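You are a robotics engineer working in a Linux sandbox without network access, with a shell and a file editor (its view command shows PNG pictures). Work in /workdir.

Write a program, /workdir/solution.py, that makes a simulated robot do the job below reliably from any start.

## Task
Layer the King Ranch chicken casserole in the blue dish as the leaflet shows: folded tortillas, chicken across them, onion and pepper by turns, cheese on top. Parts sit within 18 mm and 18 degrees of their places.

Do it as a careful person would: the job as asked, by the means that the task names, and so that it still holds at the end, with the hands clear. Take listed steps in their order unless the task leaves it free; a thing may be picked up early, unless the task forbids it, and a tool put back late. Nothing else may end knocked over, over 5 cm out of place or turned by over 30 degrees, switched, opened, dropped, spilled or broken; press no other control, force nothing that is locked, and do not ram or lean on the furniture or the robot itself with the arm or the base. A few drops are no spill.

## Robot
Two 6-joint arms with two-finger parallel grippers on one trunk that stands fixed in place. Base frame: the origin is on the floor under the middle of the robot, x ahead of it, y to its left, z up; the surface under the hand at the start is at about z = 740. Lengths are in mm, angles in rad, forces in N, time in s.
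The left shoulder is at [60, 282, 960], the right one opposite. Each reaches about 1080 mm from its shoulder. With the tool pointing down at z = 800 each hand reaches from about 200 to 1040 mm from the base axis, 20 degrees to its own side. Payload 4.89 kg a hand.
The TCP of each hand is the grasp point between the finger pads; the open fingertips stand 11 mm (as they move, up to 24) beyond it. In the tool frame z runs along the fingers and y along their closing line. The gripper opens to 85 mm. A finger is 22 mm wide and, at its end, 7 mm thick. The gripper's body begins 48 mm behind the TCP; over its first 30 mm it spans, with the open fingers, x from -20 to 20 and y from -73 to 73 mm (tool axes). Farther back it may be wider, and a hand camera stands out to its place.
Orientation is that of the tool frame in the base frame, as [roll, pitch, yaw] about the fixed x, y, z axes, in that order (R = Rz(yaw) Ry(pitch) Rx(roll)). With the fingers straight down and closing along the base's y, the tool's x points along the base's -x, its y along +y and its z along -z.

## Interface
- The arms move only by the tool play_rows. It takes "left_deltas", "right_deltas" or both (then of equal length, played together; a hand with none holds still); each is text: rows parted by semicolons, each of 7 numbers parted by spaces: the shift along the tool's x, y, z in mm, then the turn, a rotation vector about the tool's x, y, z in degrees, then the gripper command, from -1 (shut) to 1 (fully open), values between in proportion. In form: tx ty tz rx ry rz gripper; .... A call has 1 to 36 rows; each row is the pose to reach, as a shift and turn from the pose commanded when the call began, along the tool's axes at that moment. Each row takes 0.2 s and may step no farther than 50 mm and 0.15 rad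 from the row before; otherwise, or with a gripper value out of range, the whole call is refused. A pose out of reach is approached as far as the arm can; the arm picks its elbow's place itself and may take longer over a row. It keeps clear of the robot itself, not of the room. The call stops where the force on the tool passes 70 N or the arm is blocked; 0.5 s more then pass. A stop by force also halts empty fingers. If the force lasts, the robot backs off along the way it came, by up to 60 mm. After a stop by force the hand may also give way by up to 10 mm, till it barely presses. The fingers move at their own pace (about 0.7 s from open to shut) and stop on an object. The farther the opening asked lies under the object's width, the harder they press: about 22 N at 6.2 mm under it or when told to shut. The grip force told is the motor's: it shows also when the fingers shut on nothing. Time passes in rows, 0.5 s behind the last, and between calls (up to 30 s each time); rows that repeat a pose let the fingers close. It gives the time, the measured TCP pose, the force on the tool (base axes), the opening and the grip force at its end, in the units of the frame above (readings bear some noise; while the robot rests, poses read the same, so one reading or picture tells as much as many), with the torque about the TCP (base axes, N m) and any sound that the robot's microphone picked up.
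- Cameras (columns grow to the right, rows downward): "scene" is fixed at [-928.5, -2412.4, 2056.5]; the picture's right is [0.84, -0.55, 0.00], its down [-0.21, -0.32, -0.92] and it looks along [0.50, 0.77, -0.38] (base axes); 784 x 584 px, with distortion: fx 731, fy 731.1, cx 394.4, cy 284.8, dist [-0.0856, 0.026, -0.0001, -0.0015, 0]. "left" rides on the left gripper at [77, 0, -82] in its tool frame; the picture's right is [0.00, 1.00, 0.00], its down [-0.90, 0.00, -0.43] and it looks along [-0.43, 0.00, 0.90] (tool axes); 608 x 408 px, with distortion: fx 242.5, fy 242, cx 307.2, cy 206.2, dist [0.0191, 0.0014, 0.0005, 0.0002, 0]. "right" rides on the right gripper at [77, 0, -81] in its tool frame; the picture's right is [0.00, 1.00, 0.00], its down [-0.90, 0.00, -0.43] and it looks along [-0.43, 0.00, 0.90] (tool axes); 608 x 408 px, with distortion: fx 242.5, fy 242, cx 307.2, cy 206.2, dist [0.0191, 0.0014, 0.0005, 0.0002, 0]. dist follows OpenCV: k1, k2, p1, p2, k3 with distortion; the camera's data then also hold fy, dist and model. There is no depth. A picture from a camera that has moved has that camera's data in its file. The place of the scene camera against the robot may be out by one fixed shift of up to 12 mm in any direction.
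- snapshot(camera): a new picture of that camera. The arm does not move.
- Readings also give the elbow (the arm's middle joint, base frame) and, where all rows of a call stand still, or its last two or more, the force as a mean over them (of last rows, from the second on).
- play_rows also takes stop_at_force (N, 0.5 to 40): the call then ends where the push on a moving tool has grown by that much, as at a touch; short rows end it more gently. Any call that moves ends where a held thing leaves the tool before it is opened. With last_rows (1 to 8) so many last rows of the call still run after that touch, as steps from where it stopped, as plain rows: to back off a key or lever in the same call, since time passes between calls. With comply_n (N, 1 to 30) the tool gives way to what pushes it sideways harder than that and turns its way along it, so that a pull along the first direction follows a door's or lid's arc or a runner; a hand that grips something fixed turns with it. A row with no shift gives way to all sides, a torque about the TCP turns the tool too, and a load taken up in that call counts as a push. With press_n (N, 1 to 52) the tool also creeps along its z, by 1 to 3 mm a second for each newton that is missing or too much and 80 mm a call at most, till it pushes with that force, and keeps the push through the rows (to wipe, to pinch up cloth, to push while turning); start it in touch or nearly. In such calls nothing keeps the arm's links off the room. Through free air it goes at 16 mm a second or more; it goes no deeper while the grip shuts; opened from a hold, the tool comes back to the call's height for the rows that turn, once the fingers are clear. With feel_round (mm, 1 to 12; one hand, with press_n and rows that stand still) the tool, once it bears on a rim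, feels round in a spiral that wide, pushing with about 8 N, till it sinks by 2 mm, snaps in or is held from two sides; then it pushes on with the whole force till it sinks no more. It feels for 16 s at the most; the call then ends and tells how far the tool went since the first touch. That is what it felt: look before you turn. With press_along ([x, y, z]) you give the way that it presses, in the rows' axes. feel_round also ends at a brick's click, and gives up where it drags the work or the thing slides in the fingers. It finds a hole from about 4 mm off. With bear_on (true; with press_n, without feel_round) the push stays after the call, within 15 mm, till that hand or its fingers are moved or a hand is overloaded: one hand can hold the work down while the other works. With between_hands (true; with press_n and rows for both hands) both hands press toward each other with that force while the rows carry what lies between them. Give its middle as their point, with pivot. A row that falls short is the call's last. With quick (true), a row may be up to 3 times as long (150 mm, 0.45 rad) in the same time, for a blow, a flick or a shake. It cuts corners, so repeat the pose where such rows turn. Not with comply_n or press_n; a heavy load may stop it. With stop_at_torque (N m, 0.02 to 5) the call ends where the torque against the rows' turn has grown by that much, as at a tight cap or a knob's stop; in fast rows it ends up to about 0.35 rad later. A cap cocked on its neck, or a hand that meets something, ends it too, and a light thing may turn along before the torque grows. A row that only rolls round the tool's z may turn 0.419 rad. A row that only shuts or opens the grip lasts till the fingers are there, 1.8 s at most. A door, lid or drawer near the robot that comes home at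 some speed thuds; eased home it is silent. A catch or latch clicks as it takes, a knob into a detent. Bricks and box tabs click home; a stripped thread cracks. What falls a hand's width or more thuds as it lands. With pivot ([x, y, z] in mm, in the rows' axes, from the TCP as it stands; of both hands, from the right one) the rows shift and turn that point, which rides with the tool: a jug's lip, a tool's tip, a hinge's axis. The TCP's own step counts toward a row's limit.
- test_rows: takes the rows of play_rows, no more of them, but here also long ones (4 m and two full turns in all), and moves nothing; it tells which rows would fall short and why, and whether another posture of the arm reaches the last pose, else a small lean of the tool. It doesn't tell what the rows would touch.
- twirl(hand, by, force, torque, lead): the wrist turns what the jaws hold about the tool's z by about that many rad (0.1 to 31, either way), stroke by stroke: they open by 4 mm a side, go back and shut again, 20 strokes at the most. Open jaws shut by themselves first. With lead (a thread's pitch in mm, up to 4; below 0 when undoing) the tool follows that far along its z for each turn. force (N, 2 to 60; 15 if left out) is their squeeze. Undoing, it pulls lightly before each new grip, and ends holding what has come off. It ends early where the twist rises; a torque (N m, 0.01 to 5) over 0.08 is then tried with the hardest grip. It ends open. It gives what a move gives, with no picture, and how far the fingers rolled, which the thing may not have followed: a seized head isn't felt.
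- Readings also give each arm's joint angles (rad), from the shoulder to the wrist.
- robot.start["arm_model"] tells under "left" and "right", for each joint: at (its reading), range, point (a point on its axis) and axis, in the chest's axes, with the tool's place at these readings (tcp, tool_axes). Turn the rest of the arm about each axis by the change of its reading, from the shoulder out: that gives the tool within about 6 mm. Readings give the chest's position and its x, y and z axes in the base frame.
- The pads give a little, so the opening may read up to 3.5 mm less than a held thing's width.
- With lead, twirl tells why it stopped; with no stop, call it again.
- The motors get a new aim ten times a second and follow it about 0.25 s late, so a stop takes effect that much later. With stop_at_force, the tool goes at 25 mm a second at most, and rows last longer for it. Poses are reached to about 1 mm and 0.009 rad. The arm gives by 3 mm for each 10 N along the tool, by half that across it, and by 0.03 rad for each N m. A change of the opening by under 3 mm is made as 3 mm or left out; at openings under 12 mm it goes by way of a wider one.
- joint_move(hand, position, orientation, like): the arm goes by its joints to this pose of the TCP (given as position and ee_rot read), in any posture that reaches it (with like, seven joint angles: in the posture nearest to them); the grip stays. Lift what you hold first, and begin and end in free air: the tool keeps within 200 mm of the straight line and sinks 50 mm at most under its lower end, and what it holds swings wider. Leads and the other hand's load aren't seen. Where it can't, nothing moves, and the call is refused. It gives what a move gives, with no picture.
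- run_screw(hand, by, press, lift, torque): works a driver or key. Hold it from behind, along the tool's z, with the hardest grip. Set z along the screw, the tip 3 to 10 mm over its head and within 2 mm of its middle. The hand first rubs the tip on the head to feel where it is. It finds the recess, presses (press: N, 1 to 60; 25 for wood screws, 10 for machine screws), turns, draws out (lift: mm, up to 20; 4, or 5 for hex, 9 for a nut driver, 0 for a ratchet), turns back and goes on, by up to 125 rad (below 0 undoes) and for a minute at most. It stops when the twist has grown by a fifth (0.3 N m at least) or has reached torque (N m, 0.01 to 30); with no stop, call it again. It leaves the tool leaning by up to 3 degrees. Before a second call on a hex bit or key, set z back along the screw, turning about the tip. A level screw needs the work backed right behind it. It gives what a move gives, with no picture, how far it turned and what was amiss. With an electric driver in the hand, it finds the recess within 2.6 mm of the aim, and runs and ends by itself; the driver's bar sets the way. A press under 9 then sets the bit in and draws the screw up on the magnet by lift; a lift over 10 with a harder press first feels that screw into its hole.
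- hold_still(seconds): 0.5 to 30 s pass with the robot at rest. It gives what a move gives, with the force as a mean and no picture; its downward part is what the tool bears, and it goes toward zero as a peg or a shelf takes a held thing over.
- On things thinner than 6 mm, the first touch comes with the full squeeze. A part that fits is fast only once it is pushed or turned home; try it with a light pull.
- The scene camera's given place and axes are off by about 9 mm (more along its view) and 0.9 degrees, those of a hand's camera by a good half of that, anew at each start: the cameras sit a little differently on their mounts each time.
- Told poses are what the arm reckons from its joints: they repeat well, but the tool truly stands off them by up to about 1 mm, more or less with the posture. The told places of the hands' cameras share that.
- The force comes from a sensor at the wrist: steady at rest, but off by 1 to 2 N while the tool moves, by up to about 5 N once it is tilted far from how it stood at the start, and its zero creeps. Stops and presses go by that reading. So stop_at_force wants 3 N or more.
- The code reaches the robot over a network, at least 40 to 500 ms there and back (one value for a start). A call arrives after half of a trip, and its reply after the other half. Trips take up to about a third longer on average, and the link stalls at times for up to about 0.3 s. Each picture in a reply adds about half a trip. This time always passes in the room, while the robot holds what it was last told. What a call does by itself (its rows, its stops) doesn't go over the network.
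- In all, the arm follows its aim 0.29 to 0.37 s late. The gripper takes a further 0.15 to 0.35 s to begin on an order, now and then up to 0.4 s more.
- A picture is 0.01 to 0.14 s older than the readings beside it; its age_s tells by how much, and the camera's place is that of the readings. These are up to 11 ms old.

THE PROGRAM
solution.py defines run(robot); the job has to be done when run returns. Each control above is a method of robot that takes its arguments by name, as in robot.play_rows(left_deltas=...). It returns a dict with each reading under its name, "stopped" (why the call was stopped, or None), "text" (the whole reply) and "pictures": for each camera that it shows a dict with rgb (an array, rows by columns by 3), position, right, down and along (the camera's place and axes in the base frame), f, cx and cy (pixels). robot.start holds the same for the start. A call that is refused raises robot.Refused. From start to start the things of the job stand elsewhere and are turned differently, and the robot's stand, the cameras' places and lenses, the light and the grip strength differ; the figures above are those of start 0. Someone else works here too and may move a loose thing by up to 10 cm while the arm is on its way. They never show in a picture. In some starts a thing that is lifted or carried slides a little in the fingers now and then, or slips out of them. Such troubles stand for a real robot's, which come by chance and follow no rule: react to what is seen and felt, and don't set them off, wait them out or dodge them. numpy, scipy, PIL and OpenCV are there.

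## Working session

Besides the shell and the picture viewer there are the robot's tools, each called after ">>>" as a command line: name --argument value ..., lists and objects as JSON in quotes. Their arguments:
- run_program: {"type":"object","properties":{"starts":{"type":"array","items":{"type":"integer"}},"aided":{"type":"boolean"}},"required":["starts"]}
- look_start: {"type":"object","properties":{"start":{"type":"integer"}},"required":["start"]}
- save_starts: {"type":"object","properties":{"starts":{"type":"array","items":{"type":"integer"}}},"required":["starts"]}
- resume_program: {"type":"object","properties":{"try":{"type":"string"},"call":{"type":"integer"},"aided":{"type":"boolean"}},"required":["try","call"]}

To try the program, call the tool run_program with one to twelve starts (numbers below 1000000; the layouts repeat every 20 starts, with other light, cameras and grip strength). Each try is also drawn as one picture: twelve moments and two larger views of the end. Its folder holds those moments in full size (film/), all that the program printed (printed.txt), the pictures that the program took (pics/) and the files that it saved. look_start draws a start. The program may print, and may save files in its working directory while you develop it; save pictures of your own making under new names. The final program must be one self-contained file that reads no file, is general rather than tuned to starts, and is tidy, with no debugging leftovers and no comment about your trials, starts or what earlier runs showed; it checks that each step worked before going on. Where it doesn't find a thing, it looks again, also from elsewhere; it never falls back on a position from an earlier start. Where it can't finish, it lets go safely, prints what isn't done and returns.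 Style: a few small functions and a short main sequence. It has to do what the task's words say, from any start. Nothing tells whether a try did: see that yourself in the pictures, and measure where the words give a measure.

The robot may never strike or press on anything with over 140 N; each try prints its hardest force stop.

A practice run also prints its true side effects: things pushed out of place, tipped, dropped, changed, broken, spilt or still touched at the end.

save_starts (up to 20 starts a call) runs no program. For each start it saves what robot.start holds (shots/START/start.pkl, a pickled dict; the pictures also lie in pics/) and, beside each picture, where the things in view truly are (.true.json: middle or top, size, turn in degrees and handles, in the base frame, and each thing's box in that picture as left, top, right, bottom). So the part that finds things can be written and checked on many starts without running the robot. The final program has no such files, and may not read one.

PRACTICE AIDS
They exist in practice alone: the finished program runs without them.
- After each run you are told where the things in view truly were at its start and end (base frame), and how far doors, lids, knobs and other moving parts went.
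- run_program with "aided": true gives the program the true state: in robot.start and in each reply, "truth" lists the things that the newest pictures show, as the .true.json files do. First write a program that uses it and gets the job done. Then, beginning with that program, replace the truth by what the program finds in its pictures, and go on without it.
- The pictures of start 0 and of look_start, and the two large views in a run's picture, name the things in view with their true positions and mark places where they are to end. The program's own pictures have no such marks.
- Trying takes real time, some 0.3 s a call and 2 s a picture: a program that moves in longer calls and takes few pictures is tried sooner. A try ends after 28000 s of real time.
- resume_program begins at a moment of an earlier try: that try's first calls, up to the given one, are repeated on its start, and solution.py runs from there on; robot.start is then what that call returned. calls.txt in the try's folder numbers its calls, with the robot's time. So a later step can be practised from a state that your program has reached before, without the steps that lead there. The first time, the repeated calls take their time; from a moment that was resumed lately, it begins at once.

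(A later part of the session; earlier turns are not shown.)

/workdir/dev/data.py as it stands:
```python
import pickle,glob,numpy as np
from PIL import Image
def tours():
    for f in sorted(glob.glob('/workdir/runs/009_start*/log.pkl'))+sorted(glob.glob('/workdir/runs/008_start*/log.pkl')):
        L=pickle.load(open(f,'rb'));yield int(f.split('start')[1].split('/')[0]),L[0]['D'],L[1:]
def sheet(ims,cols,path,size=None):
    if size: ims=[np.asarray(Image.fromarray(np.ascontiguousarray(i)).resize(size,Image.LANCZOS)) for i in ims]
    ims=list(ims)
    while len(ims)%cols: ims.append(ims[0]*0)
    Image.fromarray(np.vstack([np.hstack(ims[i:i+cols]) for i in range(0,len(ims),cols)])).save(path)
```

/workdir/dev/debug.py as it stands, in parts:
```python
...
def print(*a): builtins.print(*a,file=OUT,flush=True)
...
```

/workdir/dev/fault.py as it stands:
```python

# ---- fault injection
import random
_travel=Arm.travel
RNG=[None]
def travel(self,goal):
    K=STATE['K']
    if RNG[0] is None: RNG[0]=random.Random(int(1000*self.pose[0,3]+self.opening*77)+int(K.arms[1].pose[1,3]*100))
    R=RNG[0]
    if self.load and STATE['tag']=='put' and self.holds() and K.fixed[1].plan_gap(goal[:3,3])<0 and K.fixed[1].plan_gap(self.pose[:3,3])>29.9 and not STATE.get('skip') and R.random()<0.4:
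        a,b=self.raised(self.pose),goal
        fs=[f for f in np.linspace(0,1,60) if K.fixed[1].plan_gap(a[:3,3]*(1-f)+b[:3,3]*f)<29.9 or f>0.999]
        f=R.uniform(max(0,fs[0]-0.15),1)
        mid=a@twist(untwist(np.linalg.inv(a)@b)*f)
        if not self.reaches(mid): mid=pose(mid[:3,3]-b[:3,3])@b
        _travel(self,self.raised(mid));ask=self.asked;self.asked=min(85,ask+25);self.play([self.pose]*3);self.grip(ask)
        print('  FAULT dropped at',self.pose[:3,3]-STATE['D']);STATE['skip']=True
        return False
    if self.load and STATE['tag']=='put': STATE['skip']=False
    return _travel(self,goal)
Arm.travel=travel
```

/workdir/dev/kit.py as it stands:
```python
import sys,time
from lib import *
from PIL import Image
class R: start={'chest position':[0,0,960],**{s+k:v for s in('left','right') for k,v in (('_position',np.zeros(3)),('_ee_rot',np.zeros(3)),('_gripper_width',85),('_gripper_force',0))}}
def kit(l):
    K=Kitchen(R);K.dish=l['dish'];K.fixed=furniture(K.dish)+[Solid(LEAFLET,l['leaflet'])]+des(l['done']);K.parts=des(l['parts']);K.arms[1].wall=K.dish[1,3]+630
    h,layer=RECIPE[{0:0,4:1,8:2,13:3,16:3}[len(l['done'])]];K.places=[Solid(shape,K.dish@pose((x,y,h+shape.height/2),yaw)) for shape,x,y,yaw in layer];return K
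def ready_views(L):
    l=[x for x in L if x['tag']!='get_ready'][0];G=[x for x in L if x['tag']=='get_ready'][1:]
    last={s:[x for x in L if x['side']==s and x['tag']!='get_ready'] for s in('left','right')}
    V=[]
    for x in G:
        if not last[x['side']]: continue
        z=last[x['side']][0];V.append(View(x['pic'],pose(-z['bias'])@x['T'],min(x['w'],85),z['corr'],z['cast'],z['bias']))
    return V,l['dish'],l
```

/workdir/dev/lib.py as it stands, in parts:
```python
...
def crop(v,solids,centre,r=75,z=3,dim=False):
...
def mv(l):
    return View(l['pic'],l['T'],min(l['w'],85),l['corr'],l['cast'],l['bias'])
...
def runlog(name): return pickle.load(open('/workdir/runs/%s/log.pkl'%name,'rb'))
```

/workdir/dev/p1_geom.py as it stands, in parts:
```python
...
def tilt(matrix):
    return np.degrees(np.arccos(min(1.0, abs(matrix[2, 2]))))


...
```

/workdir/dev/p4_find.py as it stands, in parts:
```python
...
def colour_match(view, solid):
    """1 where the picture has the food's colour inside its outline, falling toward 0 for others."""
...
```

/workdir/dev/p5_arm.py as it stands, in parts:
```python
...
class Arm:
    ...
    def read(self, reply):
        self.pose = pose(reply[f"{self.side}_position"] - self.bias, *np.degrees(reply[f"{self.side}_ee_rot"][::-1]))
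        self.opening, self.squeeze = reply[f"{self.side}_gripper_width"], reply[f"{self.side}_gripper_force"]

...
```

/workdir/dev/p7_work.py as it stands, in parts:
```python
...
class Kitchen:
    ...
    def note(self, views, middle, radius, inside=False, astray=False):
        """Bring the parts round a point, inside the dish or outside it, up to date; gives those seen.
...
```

```bash
cd /workdir/runs; for d in 016*; do echo "== $d"; grep -vE "^  (seen|truth)|RESULT" $d/log.txt | cut -c1-170; done
```

```text
== 016_start13
dish [630.   20.9 754.    0.    0.   -0.1] bias [0.  0.3 0. ] leaflet [1020.3   54.2  849. ] parts 16 [4, 4, 3, 1, 1, 3] cpu 31
#37 t=112 examine green pepper@[  9.8 431.3 750.5] y169 t89 0.98 err [-0.2  0.1 -1.5] tilt 90
rocker
  plan 1 green pepper@[  0.1  49.  801. ] y-0 t0 -> left cost 1.3 open 28 tilt 1 held [38.9 -0.  23.9] REGRASP cpu 0
   grip 12.0 -> 13.5 3.9N
  pick True last 1.00 1.9
  put None
   inhand err [ 0.4 -0.3 -1.7] yaw 2 tilt 39 40 
      before [751.0, 330.0, 771.0] 91.0 40 [757.0, 784.0] tcp [712.1 312.7 785.4]
   grip 19.0 -> 18.5 0.0N
      open [751.0, 330.0, 767.0] 92.0 45 [753.0, 782.0] tcp [712.1 312.7 785.4]
      back7 [751.0, 330.0, 767.0] 92.0 43 [753.0, 781.0] tcp [711.7 307.  790.1]
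      back14 [750.0, 322.0, 761.0] 86.0 0 [754.0, 768.0] tcp [711.8 301.7 794.6]
      back21 [750.0, 322.0, 761.0] 86.0 0 [754.0, 768.0] tcp [711.5 296.2 798.9]
      back28 [750.0, 322.0, 761.0] 86.0 0 [754.0, 768.0] tcp [711.2 291.1 803.9]
      back35 [750.0, 322.0, 761.0] 86.0 0 [754.0, 768.0] tcp [711.5 285.9 808. ]
      back42 [750.0, 322.0, 761.0] 86.0 0 [754.0, 768.0] tcp [711.5 280.  812.2]
  put green pepper@[120.4 309.8 761. ] y180 t0
#69 t=180 examine green pepper@[119.5 301.  760.4] y176 t0 0.97 err [-0.5 -0.1 -0.6] tilt 0
#75 t=191 examine green pepper@[119.6 301.  760.2] y176 t0 0.96 err [-0.4 -0.2 -0.8] tilt 0
END t=208 cpu=42
== 016_start9
dish [630.9 -29.8 754.    0.    0.   -0.1] bias [-1.7 -0.6  0. ] leaflet [1022.9  -30.1  850.1] parts 16 [4, 4, 3, 1, 1, 3] cpu 30
#37 t=113 examine green pepper@[-78.9 434.2 751.2] y-158 t89 1.00 err [ 1.   0.5 -0.8] tilt 90
rocker
  plan 1 green pepper@[  0.1  49.  801. ] y-0 t0 -> left cost 1.3 open 28 tilt 4 held [28.3 -0.  18. ] REGRASP cpu 0
  pick False last 0.06 1.0
  ASTRAY None ['green pepper@[-108.9  506.7  750.5] y-161 t89 0.98 err [ 1.1  0.9 -1.5] tilt 90', 'red pepper@[149.6 421.7 755.7] y-76 t13 0.97 err [ 2.5 -0.1 -2.3] tilt 
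#51 t=139 examine GONE green pepper@[-78.9 434.2 751.2] y-158 t89 None None
#57 t=151 examine green pepper@[-108.5  506.8  750.7] y-161 t89 1.00 err [ 1.4  1.  -1.3] tilt 90
rocker
  plan 1 green pepper@[  0.1  49.  801. ] y-0 t0 -> left cost 3.7 open 28 tilt 14 held [-27.8   0.   25.4] REGRASP cpu 0
   grip 12.0 -> 13.6 3.5N
  pick True last 0.99 2.0
  put None
   inhand err [-0.1 -0.3 -2. ] yaw 12 tilt 41 42 
      before [831.0, 78.0, 783.0] 94.0 41 [756.0, 810.0] tcp [802.7  70.1 804. ]
   grip 19.0 -> 18.8 0.1N
      open [825.0, 89.0, 766.0] 168.0 90 [751.0, 781.0] tcp [802.7  70.2 804.2]
      back7 [824.0, 89.0, 766.0] 168.0 90 [753.0, 778.0] tcp [801.6  64.5 808.3]
      back14 [824.0, 89.0, 766.0] -12.0 90 [752.0, 779.0] tcp [800.5  59.3 812.4]
      back21 [824.0, 89.0, 766.0] 168.0 90 [752.0, 779.0] tcp [799.9  54.5 817.3]
      back28 [824.0, 89.0, 766.0] 168.0 90 [753.0, 778.0] tcp [798.5  48.6 821.5]
      back35 [824.0, 89.0, 766.0] 168.0 90 [753.0, 778.0] tcp [797.6  43.4 825.7]
      back42 [824.0, 89.0, 766.0] 168.0 90 [753.0, 778.0] tcp [796.6  38.1 830.6]
  put green pepper@[200.2 109.7 761. ] y180 t0
END t=204 cpu=41
```

```bash
cd /workdir/dev; cat > /tmp/n.py <<'E'
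import sys;sys.path.insert(0,'/workdir/dev')
from kit import *
def groups(L):
    G=[]
    for i,l in enumerate(L):
        if G and L[i-1]['tag']==l['tag'] and ser(L[i-1])==ser(l): G[-1].append(i)
        else: G.append([i])
    return G
def ser(l): return [p.tobytes() for n,p in l['parts']]
if __name__=='__main__':
    L=runlog('015_start17');G=[g for g in groups(L) if L[g[0]]['tag']=='inspect' and len(g)==3];g=G[0]
    K=kit(L[g[0]]);a=[crop(mv(L[i]),[],K.dish[:3,3]+(0,50,50),125,2) for i in g]
    L=runlog('015_start2');G=groups(L)
    g=[g for g in G if L[g[0]]['tag']=='deliver' and any(t['name'].startswith('chick') and 60<t['tilt']<120 for t in L[g[0]]['truth'])][0]
    t=[t for t in L[g[0]]['truth'] if t['name'].startswith('chick') and 60<t['tilt']<120][0];print(t,g)
    b=[crop(mv(L[i]),[],t['centre'],125,2) for i in g]
    Image.fromarray(np.vstack([np.hstack(a),np.hstack(b)])).save('/tmp/o.png')
E
python /tmp/n.py
```

```text
{'name': 'chicken piece', 'centre': [677.0, -181.0, 776.0], 'size': [115.0, 45.0, 18.0], 'yaw': 165.0, 'tilt': 90, 'foot_top_z': [753.0, 800.0]} [135, 136, 137]
```

View /tmp/o.png

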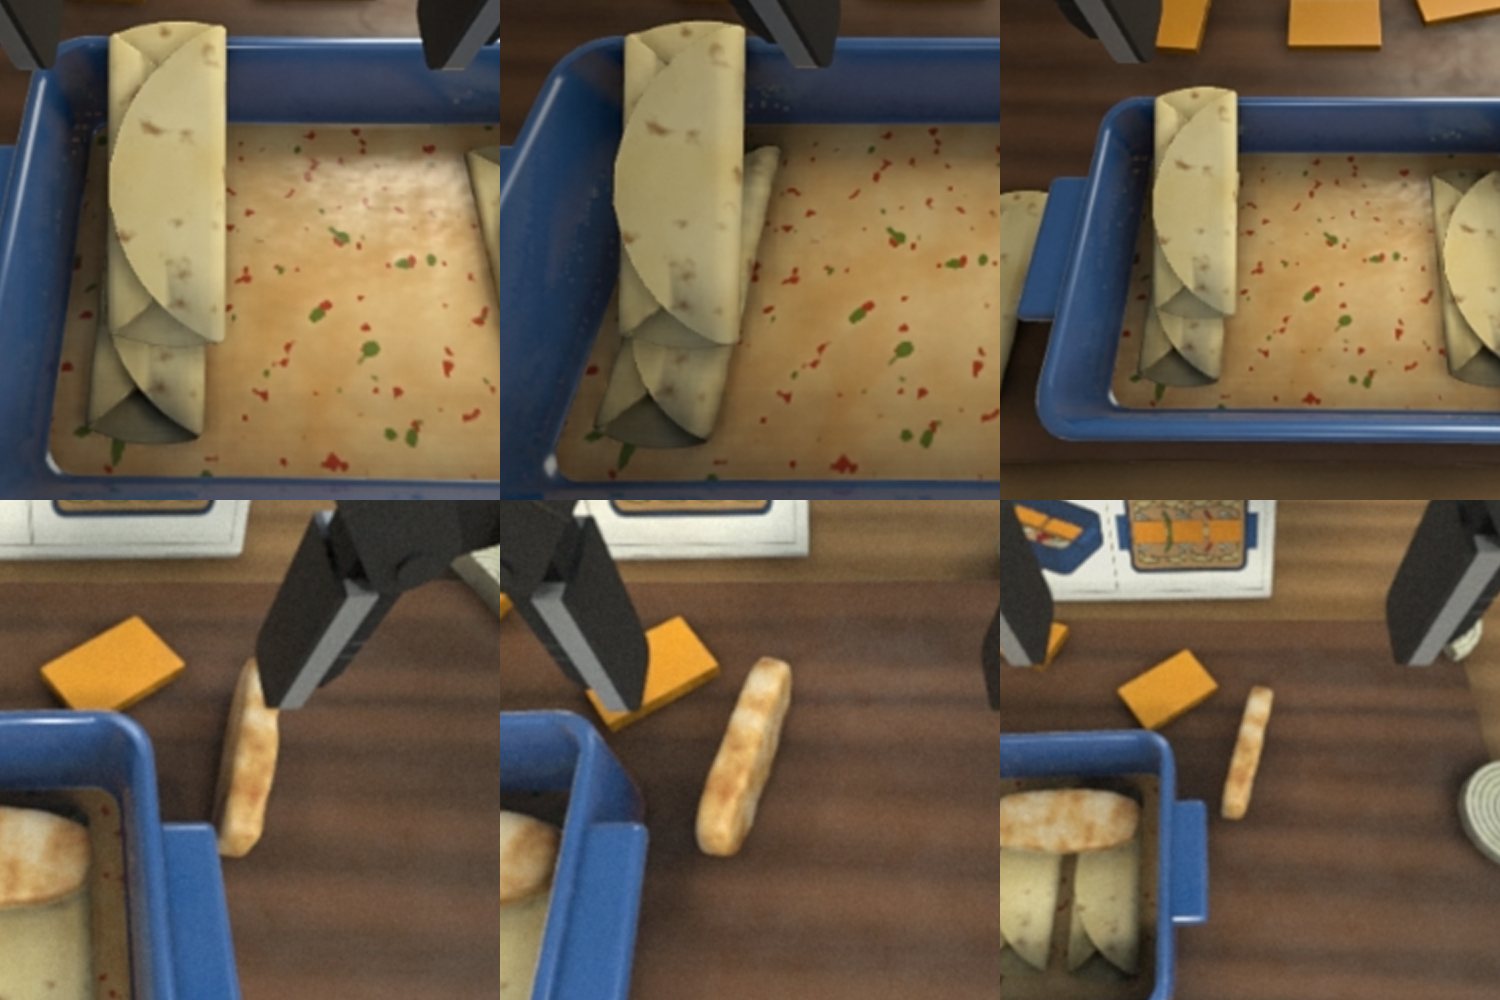

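```bash
cd /workdir/dev; cat > /tmp/o.py <<'E'
import sys;sys.path.insert(0,'/workdir/dev')
import lib
from kit import *
exec(open('/tmp/n.py').read().split("if __"+"name__")[0])
L=runlog('015_start17');g=[g for g in groups(L) if L[g[0]]['tag']=='inspect' and len(g)==3][0]
K=kit(L[g[0]]);V=[mv(L[i]) for i in g];D=K.dish[:3,3]
_r=lib.refine;_f=lib.fit
def fit(so,*a,**k):
    r=_f(so,*a,**k);print('      fit',so.centre-D,'t%.0f'%tilt(so.pose),'->',r[0].centre-D,'t%.0f %.2f'%(tilt(r[0].pose),r[1]));return r
def refine(shape,starts,*a):
    r=_r(shape,starts,*a);print('  refine',shape.name,r[1].centre-D,'%.2f'%r[0]);return r
lib.fit=fit;lib.refine=refine
_s=lib.scan
def scan(v,*b):
    r=_s(v,*b);print('scan',b[1][2]-D[2],[('%.2f %.2f'%(s,colour_match(v,g)),g.centre-D) for s,g in r[:4]]);return r
lib.scan=scan
K.note(V,D,280,inside=True,astray=True)
E
python /tmp/o.py | cut -c1-250
```

```text
      fit [  0.  -92.2  14.6] t0 -> [  0.4 -92.7  14.2] t1 0.91
  refine tortilla [  0.4 -92.7  14.2] 0.94
      fit [-1.9 91.9 13.4] t0 -> [-1.1 91.8 13.3] t1 0.59
  refine tortilla [-1.1 91.8 13.5] 0.61
scan 17.0 [('0.82 1.00', array([ -1., -90.,  17.])), ('0.63 1.00', array([-4., 90., 17.])), ('0.53 1.00', array([ 56., -57.,  17.])), ('0.48 0.89', array([-67.,  60.,  17.]))]
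scan 44.0 [('0.77 1.00', array([50., 87., 44.])), ('0.72 1.00', array([ 2., 87., 44.])), ('0.72 1.00', array([ -7., 195.,  44.])), ('0.69 1.00', array([-34., 195.,  44.]))]
scan 79.0 [('0.82 1.00', array([23., 81., 79.])), ('0.52 0.86', array([-55.,  45.,  79.])), ('0.51 0.96', array([74., 36., 79.])), ('0.51 1.00', array([ 11., -42.,  79.]))]
scan 17.0 [('0.81 1.00', array([ -1., -93.,  17.])), ('0.64 1.00', array([-25.,  90.,  17.])), ('0.61 1.00', array([ 38., -93.,  17.])), ('0.50 0.89', array([-67.,  54.,  17.]))]
scan 44.0 [('0.71 1.00', array([ -7., -87.,  44.])), ('0.69 1.00', array([50., 93., 44.])), ('0.69 1.00', array([-16.,  84.,  44.])), ('0.63 1.00', array([ 23., -87.,  44.]))]
scan 79.0 [('0.71 1.00', array([ 2., 63., 79.])), ('0.54 0.85', array([ 17., -54.,  79.])), ('0.54 1.00', array([  17., -177.,   79.])), ('0.53 0.75', array([-49., -27.,  79.]))]
scan 17.0 [('0.80 1.00', array([ -1., -93.,  17.])), ('0.69 1.00', array([-4., 90., 17.])), ('0.61 1.00', array([ 41., -90.,  17.])), ('0.60 1.00', array([35., 93., 17.]))]
scan 44.0 [('0.77 1.00', array([ -1., -84.,  44.])), ('0.76 1.00', array([47., 87., 44.])), ('0.73 1.00', array([-1., 84., 44.])), ('0.73 1.00', array([-16., 195.,  44.]))]
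scan 79.0 [('0.84 1.00', array([20., 78., 79.])), ('0.63 1.00', array([-13., 171.,  79.])), ('0.58 1.00', array([-49., 171.,  79.])), ('0.55 1.00', array([  17., -177.,   79.]))]
      fit [20.7 78.6 77. ] t0 -> [26.1 79.4 76.7] t0 0.46
      fit [20.7 78.6 77. ] t0 -> [26.9 79.8 73.7] t6 0.46
      fit [ 47.9 101.3   3. ] t22 -> [50.1 92.5 16. ] t24 0.55
      fit [50.1 92.5 16. ] t24 -> [51.9 90.6 23.4] t21 0.53
      fit [16.7 75.2 88. ] t24 -> [21.3 83.4 73.2] t19 0.34
      fit [16.7 75.2 88. ] t24 -> [22.4 82.2 56.6] t26 0.55
      fit [22.4 82.2 56.6] t26 -> [26.3 83.7 52.6] t25 0.67
      fit [16.7 75.2 88. ] t28 -> [19.7 72.5 92.3] t44 0.49
      fit [16.7 75.2 88. ] t28 -> [17.2 82.4 75.9] t23 0.42
  refine tortilla [26.3 83.7 52.6] 0.65
      fit [23.9 81.3 77. ] t0 -> [26.4 80.  76.7] t0 0.44
      fit [23.9 81.3 77. ] t0 -> [26.8 82.9 67.8] t14 0.48
      fit [57.8 91.8  3. ] t22 -> [51.5 91.6 19.2] t22 0.56
      fit [51.5 91.6 19.2] t22 -> [51.8 90.3 24.3] t21 0.52
      fit [18.9 79.7 88. ] t24 -> [19.7 83.3 78.1] t23 0.37
      fit [18.9 79.7 88. ] t24 -> [15.1 82.  68. ] t20 0.35
      fit [18.9 79.7 88. ] t28 -> [21.1 79.5 86.2] t33 0.47
      fit [18.9 79.7 88. ] t28 -> [20.6 81.3 88.5] t33 0.40
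  refine tortilla [26.4 80.  77.5] 0.46
      fit [51.  87.3 42. ] t0 -> [51.2 87.7 41.9] t0 0.50
      fit [51.  87.3 42. ] t0 -> [52.5 88.2 37.7] t16 0.53
      fit [52.5 88.2 37.7] t16 -> [51.7 88.  38.9] t18 0.53
      fit [71.1 93.1  3. ] t22 -> [66.2 93.9 15.7] t20 0.46
      fit [45.4 85.7 53. ] t24 -> [46.3 83.6 59.2] t15 0.46
      fit [45.4 85.7 53. ] t24 -> [36.3 83.8 54.6] t26 0.58
      fit [36.3 83.8 54.6] t26 -> [34.  83.6 54. ] t26 0.59
      fit [45.4 85.7 53. ] t28 -> [30.1 83.8 53.6] t20 0.61
      fit [30.1 83.8 53.6] t20 -> [26.4 83.8 52.3] t25 0.67
      fit [45.4 85.7 53. ] t28 -> [47.9 84.  53.7] t15 0.43
  refine tortilla [26.4 83.8 52.3] 0.65
      fit [47.8 87.6 42. ] t0 -> [50.9 89.1 42. ] t0 0.53
      fit [47.8 87.6 42. ] t0 -> [49.9 89.  47.5] t5 0.52
      fit [64.1 99.3  3. ] t22 -> [58.7 92.9 15.9] t27 0.45
      fit [43.2 84.3 53. ] t24 -> [45.3 83.2 62.6] t16 0.47
      fit [43.2 84.3 53. ] t24 -> [36.1 83.8 54.5] t26 0.58
      fit [36.1 83.8 54.5] t26 -> [33.8 83.5 54.3] t27 0.59
      fit [43.2 84.3 53. ] t28 -> [49.3 85.5 50.4] t22 0.45
      fit [43.2 84.3 53. ] t28 -> [46.8 88.1 49.1] t6 0.52
  refine tortilla [33.8 83.5 56.2] 0.53
      fit [-0.5 84.6 42. ] t0 -> [ 1.8 84.  41.8] t0 0.45
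      fit [-0.5 84.6 42. ] t0 -> [ 0.7 84.2 33.2] t15 0.56
      fit [ 0.7 84.2 33.2] t15 -> [ 0.5 84.4 32.5] t16 0.55
      fit [ 9.1 95.9  3. ] t22 -> [16.4 89.  21.9] t22 0.49
      fit [-3.2 81.4 53. ] t24 -> [-9.1 82.5 52.1] t28 0.37
      fit [-3.2 81.4 53. ] t24 -> [-7.9 84.3 41.1] t23 0.55
      fit [-7.9 84.3 41.1] t23 -> [-8.6 84.6 40.4] t24 0.54
      fit [-3.2 81.4 53. ] t28 -> [ 1.8 82.1 38.2] t25 0.53
      fit [ 1.8 82.1 38.2] t25 -> [ 0.3 84.2 33. ] t16 0.55
      fit [-3.2 81.4 53. ] t28 -> [-1.7 84.7 47.6] t16 0.49
  refine tortilla [ 0.5 84.4 32.5] 0.54
      fit [-15.6 196.4  42. ] t0 -> [-10.8 200.2  41.5] t1 0.34
      fit [-15.6 196.4  42. ] t0 -> [-14.7 221.3   9.7] t5 0.87
      fit [ -8.1 223.1   3. ] t22 -> [-14.6 224.6   4.9] t3 0.89
  refine tortilla [-14.7 221.3   9.9] 0.86
      fit [ 2.5 87.3 42. ] t0 -> [ 1.9 84.  41.7] t0 0.45
      fit [ 2.5 87.3 42. ] t0 -> [ 0.7 84.1 33.2] t15 0.56
      fit [ 0.7 84.1 33.2] t15 -> [ 0.4 84.3 32.6] t15 0.55
      fit [13.  93.1  3. ] t22 -> [16.4 89.  21.7] t22 0.49
      fit [-0.4 85.7 53. ] t24 -> [ 1.5 83.  51.8] t28 0.37
      fit [-0.4 85.7 53. ] t24 -> [-6.8 83.9 42.3] t21 0.56
      fit [-6.8 83.9 42.3] t21 -> [-7.6 84.1 41.5] t22 0.55
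      fit [-0.4 85.7 53. ] t28 -> [-1.3 81.8 42.9] t27 0.47
      fit [-0.4 85.7 53. ] t28 -> [-1.8 84.7 47.5] t16 0.49
  refine tortilla [-7.6 84.1 41.5] 0.53
      fit [ -6.6 196.4  42. ] t0 -> [-10.7 200.1  41.5] t1 0.34
      fit [ -6.6 196.4  42. ] t0 -> [-14.6 221.2   9.8] t5 0.87
      fit [  2.1 223.6   3. ] t22 -> [  3.2 229.1  -1.6] t11 0.67
  refine tortilla [-14.6 221.2  10.2] 0.86
      fit [ 2.6 64.4 77. ] t0 -> [ 2.1 67.9 76.2] t0 0.29
      fit [ 2.6 64.4 77. ] t0 -> [ 0.2 76.7 55.7] t8 0.37
      fit [ 26.7 118.    3. ] t22 -> [ 28.3 113.8  -4.3] t14 0.33
      fit [-0.9 56.5 88. ] t24 -> [-3.2 52.1 89.2] t28 0.31
      fit [-0.9 56.5 88. ] t24 -> [ 8.2 63.8 81.7] t14 0.32
      fit [-0.9 56.5 88. ] t28 -> [ 1.1 67.8 79.8] t24 0.36
      fit [-0.9 56.5 88. ] t28 -> [ 2.7 54.4 92.6] t26 0.30
  refine tortilla [ 0.2 76.7 55.7] 0.36
      fit [-33.8 196.4  42. ] t0 -> [-30.8 201.7  41.7] t1 0.42
      fit [-33.8 196.4  42. ] t0 -> [-14.8 221.4   9.5] t5 0.87
      fit [-30.5 223.6   3. ] t22 -> [-15.6 224.8   4.5] t3 0.91
  refine tortilla [-14.8 221.4   9.7] 0.86
      fit [-15.7  85.4  42. ] t0 -> [-9.7 83.5 41.6] t0 0.46
      fit [-15.7  85.4  42. ] t0 -> [-11.2  84.2  32.9] t15 0.55
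      fit [-11.2  84.2  32.9] t15 -> [-13.9  84.6  31.6] t25 0.53
      fit [ -8.9 112.8   3. ] t22 -> [ -9.3 117.7  -8.7] t17 0.35
      fit [-17.6  77.7  53. ] t24 -> [-15.5  81.   37.1] t20 0.47
      fit [-17.6  77.7  53. ] t24 -> [-20.7  86.4  33.9] t22 0.49
      fit [-17.6  77.7  53. ] t28 -> [-11.5  84.1  33.1] t15 0.55
      fit [-11.5  84.1  33.1] t15 -> [-14.   84.6  31.5] t25 0.53
      fit [-17.6  77.7  53. ] t28 -> [-18.3  84.2  36.5] t19 0.49
  refine tortilla [-13.9  84.6  31.6] 0.51
      fit [-3.6 90.6 15. ] t0 -> [-1.  91.2 14.9] t0 0.55
      fit [-3.6 90.6 15. ] t0 -> [-2.  90.5 16.2] t6 0.58
      fit [-1. 94.  3.] t22 -> [-1.2 91.8 13.3] t4 0.60
      fit [-5.9 87.4 26. ] t24 -> [-4.2 85.5 29.5] t17 0.49
      fit [-5.9 87.4 26. ] t24 -> [-8.2 88.5 21.9] t21 0.52
      fit [-8.2 88.5 21.9] t21 -> [-7.7 88.6 21.7] t20 0.52
      fit [-5.9 87.4 26. ] t28 -> [-1.4 87.  26.3] t25 0.54
      fit [-1.4 87.  26.3] t25 -> [-0.2 86.6 27.7] t18 0.54
      fit [-5.9 87.4 26. ] t28 -> [-2.2 89.7 17.6] t7 0.57
  refine tortilla [-1.  91.2 14.9] 0.58
      fit [-24.8  91.3  15. ] t0 -> [-22.7  91.2  14.8] t0 0.51
      fit [-24.8  91.3  15. ] t0 -> [-28.8  89.5  18.4] t16 0.49
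      fit [-23.4  99.    3. ] t22 -> [-26.7  92.1  11.8] t21 0.41
      fit [-26.   84.2  26. ] t24 -> [-28.2  91.7  13.4] t21 0.41
      fit [-26.   84.2  26. ] t24 -> [-9.1 88.5 22.1] t23 0.51
      fit [-9.1 88.5 22.1] t23 -> [-8.  88.6 21.5] t21 0.51
      fit [-26.   84.2  26. ] t28 -> [-28.3  86.   29.2] t22 0.52
      fit [-28.3  86.   29.2] t22 -> [-29.2  85.9  29.4] t21 0.52
      fit [-26.   84.2  26. ] t28 -> [-28.7  86.   13.4] t30 0.39
  refine tortilla [-22.7  91.2  17.8] 0.48
      fit [-12.5 172.4  77. ] t0 -> [ -5.3 166.9  76.9] t0 0.31
      fit [-12.5 172.4  77. ] t0 -> [ -8.5 189.6  57.1] t20 0.68
      fit [ -8.5 189.6  57.1] t20 -> [ -9.  192.8  52.3] t19 0.68
      fit [  4.7 223.1   3. ] t22 -> [  1.7 231.3  -4.9] t14 0.76
      fit [  1.7 231.3  -4.9] t14 -> [  3.1 231.4  -4.6] t10 0.77
      fit [-15.1 164.8  88. ] t24 -> [-18.9 178.9  75.1] t32 0.47
      fit [-15.1 164.8  88. ] t24 -> [-13.7 184.1  65.6] t23 0.60
      fit [-13.7 184.1  65.6] t23 -> [ -8.8 190.6  55.6] t20 0.68
      fit [-15.1 164.8  88. ] t28 -> [ -7.1 185.4  74.7] t19 0.40
      fit [-15.1 164.8  88. ] t28 -> [-13.8 180.3  70.5] t24 0.62
      fit [-13.8 180.3  70.5] t24 -> [-13.9 185.1  63.5] t22 0.64
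  refine tortilla [ -8.8 190.6  55.6] 0.66
      fit [-3.6 90.3 15. ] t0 -> [-1.  91.2 14.9] t0 0.55
      fit [-3.6 90.3 15. ] t0 -> [-2.  90.5 16.1] t6 0.58
      fit [-1.1 92.   3. ] t22 -> [-1.1 92.  13. ] t4 0.61
      fit [-5.9 88.7 26. ] t24 -> [-4.3 85.4 29.6] t17 0.49
      fit [-5.9 88.7 26. ] t24 -> [-8.1 88.5 22. ] t21 0.52
      fit [-8.1 88.5 22. ] t21 -> [-7.7 88.6 21.6] t20 0.52
      fit [-5.9 88.7 26. ] t28 -> [-1.6 86.8 26.1] t29 0.54
      fit [-1.6 86.8 26.1] t29 -> [-1.8 87.  25.8] t30 0.54
      fit [-5.9 88.7 26. ] t28 -> [-2.3 89.7 17.5] t8 0.57
  refine tortilla [-1.  91.2 14.9] 0.58
      fit [ 105.2 -196.4   42. ] t0 -> [ 104.5 -201.9   42. ] t0 0.58
      fit [ 105.2 -196.4   42. ] t0 -> [ 107.6 -202.    37.5] t6 0.59
      fit [ 129.5 -223.9    3. ] t22 -> [ 120.7 -221.9    5.5] t27 0.69
      fit [ 120.7 -221.9    5.5] t27 -> [ 119.5 -217.2    5.5] t33 0.76
      fit [  98.4 -188.7   53. ] t24 -> [  99.2 -197.4   50.7] t25 0.53
      fit [  99.2 -197.4   50.7] t25 -> [ 103.  -202.2   45.2] t28 0.54
      fit [  98.4 -188.7   53. ] t24 -> [ 102.4 -189.9   50.1] t26 0.54
      fit [ 102.4 -189.9   50.1] t26 -> [ 103.5 -192.2   48.3] t25 0.55
      fit [  98.4 -188.7   53. ] t28 -> [ 100.7 -195.8   48.4] t7 0.60
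      fit [  98.4 -188.7   53. ] t28 -> [ 103.  -194.7   42.5] t13 0.53
      fit [ 103.  -194.7   42.5] t13 -> [ 106.6 -198.7   37.6] t10 0.58
  refine tortilla [ 107.6 -202.    38. ] 0.57
      fit [  29.8 -196.5   42. ] t0 -> [  31.9 -200.4   42. ] t0 0.50
      fit [  29.8 -196.5   42. ] t0 -> [  31.1 -202.3   40.1] t13 0.48
      fit [  45.6 -224.9    3. ] t22 -> [  39.5 -228.2   -1.1] t28 0.75
      fit [  39.5 -228.2   -1.1] t28 -> [  41.5 -224.    -7.7] t37 0.82
      fit [  25.4 -188.4   53. ] t24 -> [  27.2 -188.9   44.8] t37 0.48
      fit [  25.4 -188.4   53. ] t24 -> [  28.2 -184.7   53.8] t22 0.52
      fit [  28.2 -184.7   53.8] t22 -> [  27.9 -184.5   54.2] t22 0.50
      fit [  25.4 -188.4   53. ] t28 -> [  22.6 -191.2   48.7] t39 0.62
      fit [  22.6 -191.2   48.7] t39 -> [  23.9 -193.3   44. ] t39 0.66
      fit [  25.4 -188.4   53. ] t28 -> [  25.5 -185.9   57.9] t13 0.53
      fit [  25.5 -185.9   57.9] t13 -> [  26.7 -185.9   57.4] t8 0.60
  refine tortilla [  23.9 -193.3   47.5] 0.57
      fit [35.7 93.6 15. ] t0 -> [34.7 91.8 15.2] t0 0.43
      fit [35.7 93.6 15. ] t0 -> [33.6 87.4 32.5] t8 0.51
      fit [39.8 97.1  3. ] t22 -> [35.6 90.  22. ] t14 0.51
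      fit [35.6 90.  22. ] t14 -> [33.4 87.8 28. ] t17 0.56
      fit [31.9 90.4 26. ] t24 -> [32.9 88.5 25.5] t18 0.58
      fit [32.9 88.5 25.5] t18 -> [33.3 87.7 28. ] t17 0.56
      fit [31.9 90.4 26. ] t24 -> [26.5 84.  51.5] t26 0.69
      fit [26.5 84.  51.5] t26 -> [26.2 83.9 52. ] t25 0.69
      fit [31.9 90.4 26. ] t28 -> [33.5 87.4 29.9] t16 0.55
      fit [33.5 87.4 29.9] t16 -> [33.3 87.3 29.7] t16 0.55
      fit [31.9 90.4 26. ] t28 -> [28.8 84.9 48.1] t22 0.61
      fit [28.8 84.9 48.1] t22 -> [26.4 83.9 51.9] t25 0.69
  refine tortilla [26.4 83.9 51.9] 0.67
      fit [-48.8 172.4  77. ] t0 -> [-46.7 165.9  77.2] t0 0.30
      fit [-48.8 172.4  77. ] t0 -> [-40.4 186.4  61.3] t21 0.66
      fit [-40.4 186.4  61.3] t21 -> [-35.9 194.1  50. ] t18 0.69
      fit [-42.4 223.1   3. ] t22 -> [-32.6 224.1   5.4] t3 0.63
      fit [-49.8 164.8  88. ] t24 -> [-50.6 172.7  85.5] t30 0.39
      fit [-49.8 164.8  88. ] t24 -> [-50.6 176.7  75.3] t27 0.60
      fit [-50.6 176.7  75.3] t27 -> [-42.5 186.7  60.8] t22 0.65
      fit [-49.8 164.8  88. ] t28 -> [-49.2 172.7  84.2] t15 0.28
      fit [-49.8 164.8  88. ] t28 -> [-46.1 178.8  72.5] t24 0.63
      fit [-46.1 178.8  72.5] t24 -> [-40.5 187.6  59.6] t21 0.66
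  refine tortilla [-35.9 194.1  50. ] 0.67
      fit [ 38.9 -24.8  42. ] t0 -> [ 39.7 -28.8  42. ] t0 0.42
      fit [ 38.9 -24.8  42. ] t0 -> [ 39.2 -27.8  46. ] t11 0.47
      fit [ 56.5 -41.2   3. ] t22 -> [ 50.  -54.3   4.3] t26 0.44
      fit [ 33.9 -20.2  53. ] t24 -> [ 34.  -20.6  48.3] t17 0.36
      fit [ 33.9 -20.2  53. ] t24 -> [ 29.8 -16.8  40.4] t16 0.34
      fit [ 33.9 -20.2  53. ] t28 -> [ 35.5 -20.1  45.1] t33 0.26
      fit [ 33.9 -20.2  53. ] t28 -> [ 31.6 -22.1  50.6] t11 0.43
  refine tortilla [ 39.2 -27.8  46. ] 0.46
      fit [  17.7 -178.5   77. ] t0 -> [  18.3 -180.6   77. ] t0 0.42
      fit [  17.7 -178.5   77. ] t0 -> [  20.5 -180.1   74. ] t7 0.46
      fit [  44.  -232.6    3. ] t22 -> [  39.8 -231.7   -2.6] t26 0.72
      fit [  39.8 -231.7   -2.6] t26 -> [  42.1 -227.5   -8.6] t34 0.83
      fit [  13.8 -170.4   88. ] t24 -> [  16.5 -176.6   80.2] t37 0.44
      fit [  13.8 -170.4   88. ] t24 -> [  23.  -190.2   69.2] t25 0.53
      fit [  23.  -190.2   69.2] t25 -> [  25.8 -196.5   60.6] t23 0.56
      fit [  13.8 -170.4   88. ] t28 -> [  17.4 -180.8   79.2] t17 0.44
      fit [  13.8 -170.4   88. ] t28 -> [  15.3 -179.2   79.2] t21 0.42
  refine tortilla [  25.8 -196.5   60.6] 0.54
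```

```bash
cd /workdir/dev; ls; wc -l p*.py; cat build.sh; cat p1_geom.py p2_shapes.py
```

```text
build.sh
corr.pkl
data.py
debug.py
dragtest.py
ed.py
fault.py
kit.py
lib.py
old
p1_geom.py
p2_shapes.py
p3_see.py
p4_find.py
p5_arm.py
p6_plan.py
p7_work.py
standtest.py
tour.py
   83 p1_geom.py
  153 p2_shapes.py
  160 p3_see.py
  162 p4_find.py
  131 p5_arm.py
  127 p6_plan.py
  309 p7_work.py
 1125 total
#!/bin/bash
cd /workdir/dev; cat p[0-9]_*.py > ../solution.py; [ "$1" = clean ] || cat debug.py >> ../solution.py; [ "$1" = fault ] && cat fault.py >> ../solution.py; python -c "import ast;ast.parse(open('../solution.py').read())"; wc -l ../solution.py
"""Layer the King Ranch chicken casserole in the blue dish, as the leaflet shows."""
from collections import namedtuple
from functools import lru_cache
from itertools import product

import cv2
import numpy as np
from scipy.ndimage import gaussian_filter1d
from scipy.spatial import cKDTree
from scipy.spatial.transform import Rotation

TABLE = 740.0
DOWN = np.diag([-1.0, 1.0, -1.0, 1.0])


# ---------------------------------------------------------------- geometry

@lru_cache(maxsize=1024)
def turned(*angles):
    return Rotation.from_euler("ZYX", angles, degrees=True).as_matrix()


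def pose(at=(0, 0, 0), yaw=0.0, pitch=0.0, roll=0.0):
    """A 4 x 4 pose from a position and turns in degrees about z, y and x."""
    matrix = np.eye(4)
    matrix[:3, :3], matrix[:3, 3] = turned(float(yaw), float(pitch), float(roll)), at
    return matrix


def twist(step):
    """A 4 x 4 pose from a shift (mm) and a rotation vector (degrees)."""
    matrix = pose(step[:3])
    matrix[:3, :3] = Rotation.from_rotvec(step[3:], degrees=True).as_matrix()
    return matrix


def untwist(matrix):
    return np.r_[matrix[:3, 3], Rotation.from_matrix(matrix[:3, :3]).as_rotvec(degrees=True)]


def carry(matrix, points):
    return points @ matrix[:3, :3].T + matrix[:3, 3]


def wrap(degrees):
    return (degrees + 180) % 360 - 180


def heading(vector):
    return np.degrees(np.arctan2(vector[1], vector[0]))


def unit(vectors):
    return vectors / np.maximum(np.linalg.norm(vectors, axis=-1, keepdims=True), 1e-9)


def tilt(matrix):
    return np.degrees(np.arccos(min(1.0, abs(matrix[2, 2]))))


def arc(radius, first, last, centre=(0, 0), count=24):
    angles = np.radians(np.linspace(first, last, count))
    return np.c_[np.cos(angles), np.sin(angles)] * radius + centre


def rounded(length, width, radius=0.5):
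    x, y = length / 2 - radius, width / 2 - radius
    corners = ((x, y), (-x, y), (-x, -y), (x, -y))
    return np.vstack([arc(radius, 90 * i, 90 * i + 90, c, 6) for i, c in enumerate(corners)])


def resample(corners, step):
    """Evenly spaced points round a closed polygon."""
    ring = np.vstack([corners, corners[:1]])
    run = np.r_[0, np.cumsum(np.linalg.norm(np.diff(ring, axis=0), axis=1))]
    at = np.linspace(0, run[-1], int(run[-1] / step), endpoint=False)
    return np.c_[np.interp(at, run, ring[:, 0]), np.interp(at, run, ring[:, 1])]


def outward(outline):
    """The normals of an anticlockwise outline."""
    along = unit(np.roll(outline, -1, 0) - np.roll(outline, 1, 0))
    return np.c_[along[:, 1], -along[:, 0]]


# ---------------------------------------------------------------- shapes

class Shape:
    """An outline in the x-y plane, extruded along z about its middle.

    profile lists the boxes (z, half length, lowest y, highest y) that the outline is scaled into
    for a body with rounded sides. tint weighs the logarithms of red, green and blue into a channel
    in which the body is brighter than what lies round it.
    """

    def __init__(self, corners, height, tint=None, profile=None, hole=None):
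        self.outline, self.height, self.tint = resample(corners, 2.0), height, tint
        (x, y), (half, high), low = self.outline.T, self.outline.max(0), self.outline[:, 1].min()
        levels = np.linspace(-height / 2, height / 2, 4)
        self.rings = np.array([np.c_[x * length / half, np.interp(y, (low, high), span), np.full(len(x), z)]
                               for z, length, *span in profile or [(z, half, low, high) for z in levels]])
        self.hull = np.vstack([np.insert(self.outline[::2], 2, z, 1) for z in levels])
        self.extent = np.abs(self.hull).max(0)
        self.origin = corners.min(0) - 30
        inside = np.zeros(np.ceil(np.ptp(corners, axis=0) * 2 + 120).astype(int)[::-1], np.uint8)
        polygons = [np.rint((p - self.origin) * 2).astype(np.int32) for p in (corners, hole) if p is not None]
        cv2.fillPoly(inside, polygons, 1)
        self.field = (cv2.distanceTransform(1 - inside, cv2.DIST_L2, 5)
                      - cv2.distanceTransform(inside, cv2.DIST_L2, 5)) / 2

    def gap(self, points):
        """The distance of points from the body, negative inside and 30 mm at the most."""
        cells = np.rint((points[..., :2] - self.origin) * 2).astype(int)
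        cells = np.clip(cells, 0, np.array(self.field.shape[::-1]) - 1)
        side, face = self.field[cells[..., 1], cells[..., 0]], np.abs(points[..., 2]) - self.height / 2
        outside = np.hypot(np.maximum(side, 0), np.maximum(face, 0))
        return np.minimum(outside + np.minimum(np.maximum(side, face), 0), 30)


class Food(Shape):
    """A kind of part.

    colour is the logarithm of its green and its blue over its red, less the sauce's. Its seats are
    where the jaws can take it: (a pose with y across the part, the width there, how poor a hold it is).
    The jaws close by pinch under that width, which gives a gentle grip of about 6 N.
    """

    def __init__(self, name, colour, pinch, seats, *args, **kwargs):
        super().__init__(*args, **kwargs)
        self.name, self.colour, self.pinch, self.seats = name, np.array(colour), pinch, seats


class Solid:
    """A shape at a pose."""

    def __init__(self, shape, at):
        self.shape, self.pose = shape, at

    @property
    def centre(self):
        return self.pose[:3, 3]

    def hull(self):
        return carry(self.pose, self.shape.hull)

    def gap(self, points):
        return self.shape.gap((points - self.centre) @ self.pose[:3, :3])

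    def plan_gap(self, points):
        """The distance of points from the body as seen from above."""
        return self.gap(points * (1, 1, 0) + (0, 0, self.centre[2]))


def gap(points, solids):
    """The distance of each point from the table or the nearest of the solids."""
    nearest = np.minimum(points[..., 2] - TABLE, 30.0)
    for solid in solids:
        local = (points - solid.centre) @ solid.pose[:3, :3]
        near = (np.abs(local) < solid.shape.extent + 15).all(-1)
        if near.any():
            nearest[near] = np.minimum(nearest[near], solid.shape.gap(local[near]))
    return nearest


def oval(length, width, power):
    circle = arc(1, 0, 360, count=61)[:-1]
    return np.sign(circle) * np.abs(circle) ** (2 / power) * (length / 2, width / 2)


def seats(width, shifts, yaw=0, poorness=0):
    return [(pose(yaw=yaw) @ pose((x, 0, 0)), width, poorness + abs(x) / 6) for x in shifts]


# Each food has its length along x; onion and pepper bulge toward -y, a tortilla's flap opens to +y.
PEPPER_OUTLINE = np.vstack([arc(74, 230, 310, (0, 61.5)), arc(65, 310, 230, (0, 61.5))])
PEPPER_SEATS = [(pose((0, 61.5, 0), turn) @ pose((0, -69.5, 0)), 9, abs(turn) / 8)
                for turn in (0, 12, -12, 24, -24, 34, -34)]
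TORTILLA = Food("tortilla", (0.12, 0.16), 4, seats(50, (0, 15, -15, 30, -30, 44, -44)),
                np.vstack([arc(70.5, -21, 21), arc(70.5, 159, 201)]), 14, tint=(-3.0, 3.25, 0),
                profile=[(-6.2, 70.4, -23, 25.3), (-1.7, 67.7, -25.1, 25.1), (2, 62.5, -23.6, 22.5)])
CHICKEN = Food("chicken", (0.01, 0.0), 3.5, seats(45, (0, 10, -10, 20, -20)),
               oval(114.5, 46.4, 2.8), 18, tint=(2.4, -1.5, 0),
               profile=[(-8, 56.3, -22, 22), (-3, 57.3, -23.2, 23.2), (3, 57.3, -23.2, 23.2), (8, 54.3, -21, 21)])
ONION = Food("onion", (0.19, 0.42), 3.2, seats(44, (0, 6, -6)), arc(44, 180, 360, (0, 22)), 14, tint=(-2.0, 1.9, 0.4))
GREEN_PEPPER = Food("green pepper", (0.45, 0.07), 2, PEPPER_SEATS, PEPPER_OUTLINE, 14, tint=(-1.2, 1.5, -0.3))
RED_PEPPER = Food("red pepper", (-0.73, -0.6), 2, PEPPER_SEATS, PEPPER_OUTLINE, 14, tint=(1.2, -1.2, 0))
CHEESE = Food("cheese", (-0.17, -0.7), 2.5, seats(50, (0, 13, -13, 26, -26)) + seats(76, (0, 12, -12), 90, 2),
              rounded(76, 50), 10, tint=(0.9, 0.1, -0.8))
PEPPERS = (GREEN_PEPPER, RED_PEPPER)
FOODS = (TORTILLA, CHICKEN, ONION, *PEPPERS, CHEESE)

DISH = Shape(rounded(186, 286, 22), 72, tint=(-0.7, 0, 0.7), hole=rounded(166, 266, 12),
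             profile=[(-36, 90, -140, 140), (-30, 93, -143, 143), (31, 93, -143, 143), (35, 91, -141, 141)])
SAUCE = Shape(rounded(166, 266, 12), 8, tint=(0.7, 0, -0.7), profile=[(4, 83, -133, 133)])
HANDLE = Shape(rounded(80, 26), 12)
BOARD = Shape(rounded(360, 820, 10), 14, tint=(1.5, -2.5, 0))
LEAFLET = Shape(rounded(297, 420), 80, tint=(-1, 0, 1.1), profile=[(40, 148.5, -210, 210)])

# The leaflet's layers: the height of the layer's underside over the dish's foot, and each
# part's x, y and turn about the dish's middle. Places next to a wall come first.
RECIPE = (
    (8, [(TORTILLA, 0, y, 0) for y in (96, -96, 32, -32)]),
    (22, [(CHICKEN, x, y, 90) for y in (62, -62) for x in (34, -34)]),
    (40, [(ONION, 0, 98, 0), (GREEN_PEPPER, 0, 49, 0), (ONION, 0, -98, 0), (RED_PEPPER, 0, -49, 0), (ONION, 0, 0, 0)]),
    (54, [(CHEESE, 0, y, 90) for y in (88, -88, 0)]),
)

FLANK = np.array([[0, 0, 1, 0], [1, 0, 0, 0], [0, 1, 0, 0], [0, 0, 0, 1.0]])
CAMERA_AT = np.array([77.0, 0.0, -82.0])
HOUSING = np.vstack([np.insert(resample(rounded(166, 90), 10) + (22, 0), 2, z, 1) for z in (-74, -110, -160)]
                    + [np.insert(arc(70, 0, 345), 2, z, 1) for z in (-200, -250, -300)])


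def fingertip(opening):
    """How far the fingertips stand beyond the TCP: they swing on 57.5 mm links."""
    return np.sqrt(57.5 ** 2 - (opening / 2 - 5.5) ** 2) - 33


@lru_cache(maxsize=None)
def fingers(opening):
    """The pads and their linkages in the tool frame, for a whole number of millimetres."""
    root = (opening / 2, fingertip(opening))
    pad = np.array([(0, 0), (0, -38), (12, -38), (12, -6.5), (7, -6), (7, 0)]) + root
    link = np.array([(0, -38), (-3, -46), (0, 0), (0, 0), (0, 0), (32, -52), (27, -44), (13, -38)]) + root
    link[2:5] = (5, -72), (5, -90), (67, root[1] - 95)
    shapes = Shape(pad, 22), Shape(link, 36)
    return [Solid(shape, pose(yaw=yaw) @ FLANK) for shape in shapes for yaw in (0, 180)]


@lru_cache(maxsize=None)
def hand(opening):
    """Points on the outside of the hand, in the tool frame."""
    corners = [(x, side * (opening / 2 + y), fingertip(opening) - z) for x in (-11, 0, 11) for side in (1, -1)
               for y, z in ((0, 0), (7, 0), (12, 6.5))]
    points = np.vstack([finger.hull() for finger in fingers(opening)])
    return np.vstack([corners, points[(np.abs(points[:, 1]) > opening / 2 + 2) | (points[:, 2] > 0)], HOUSING])
```

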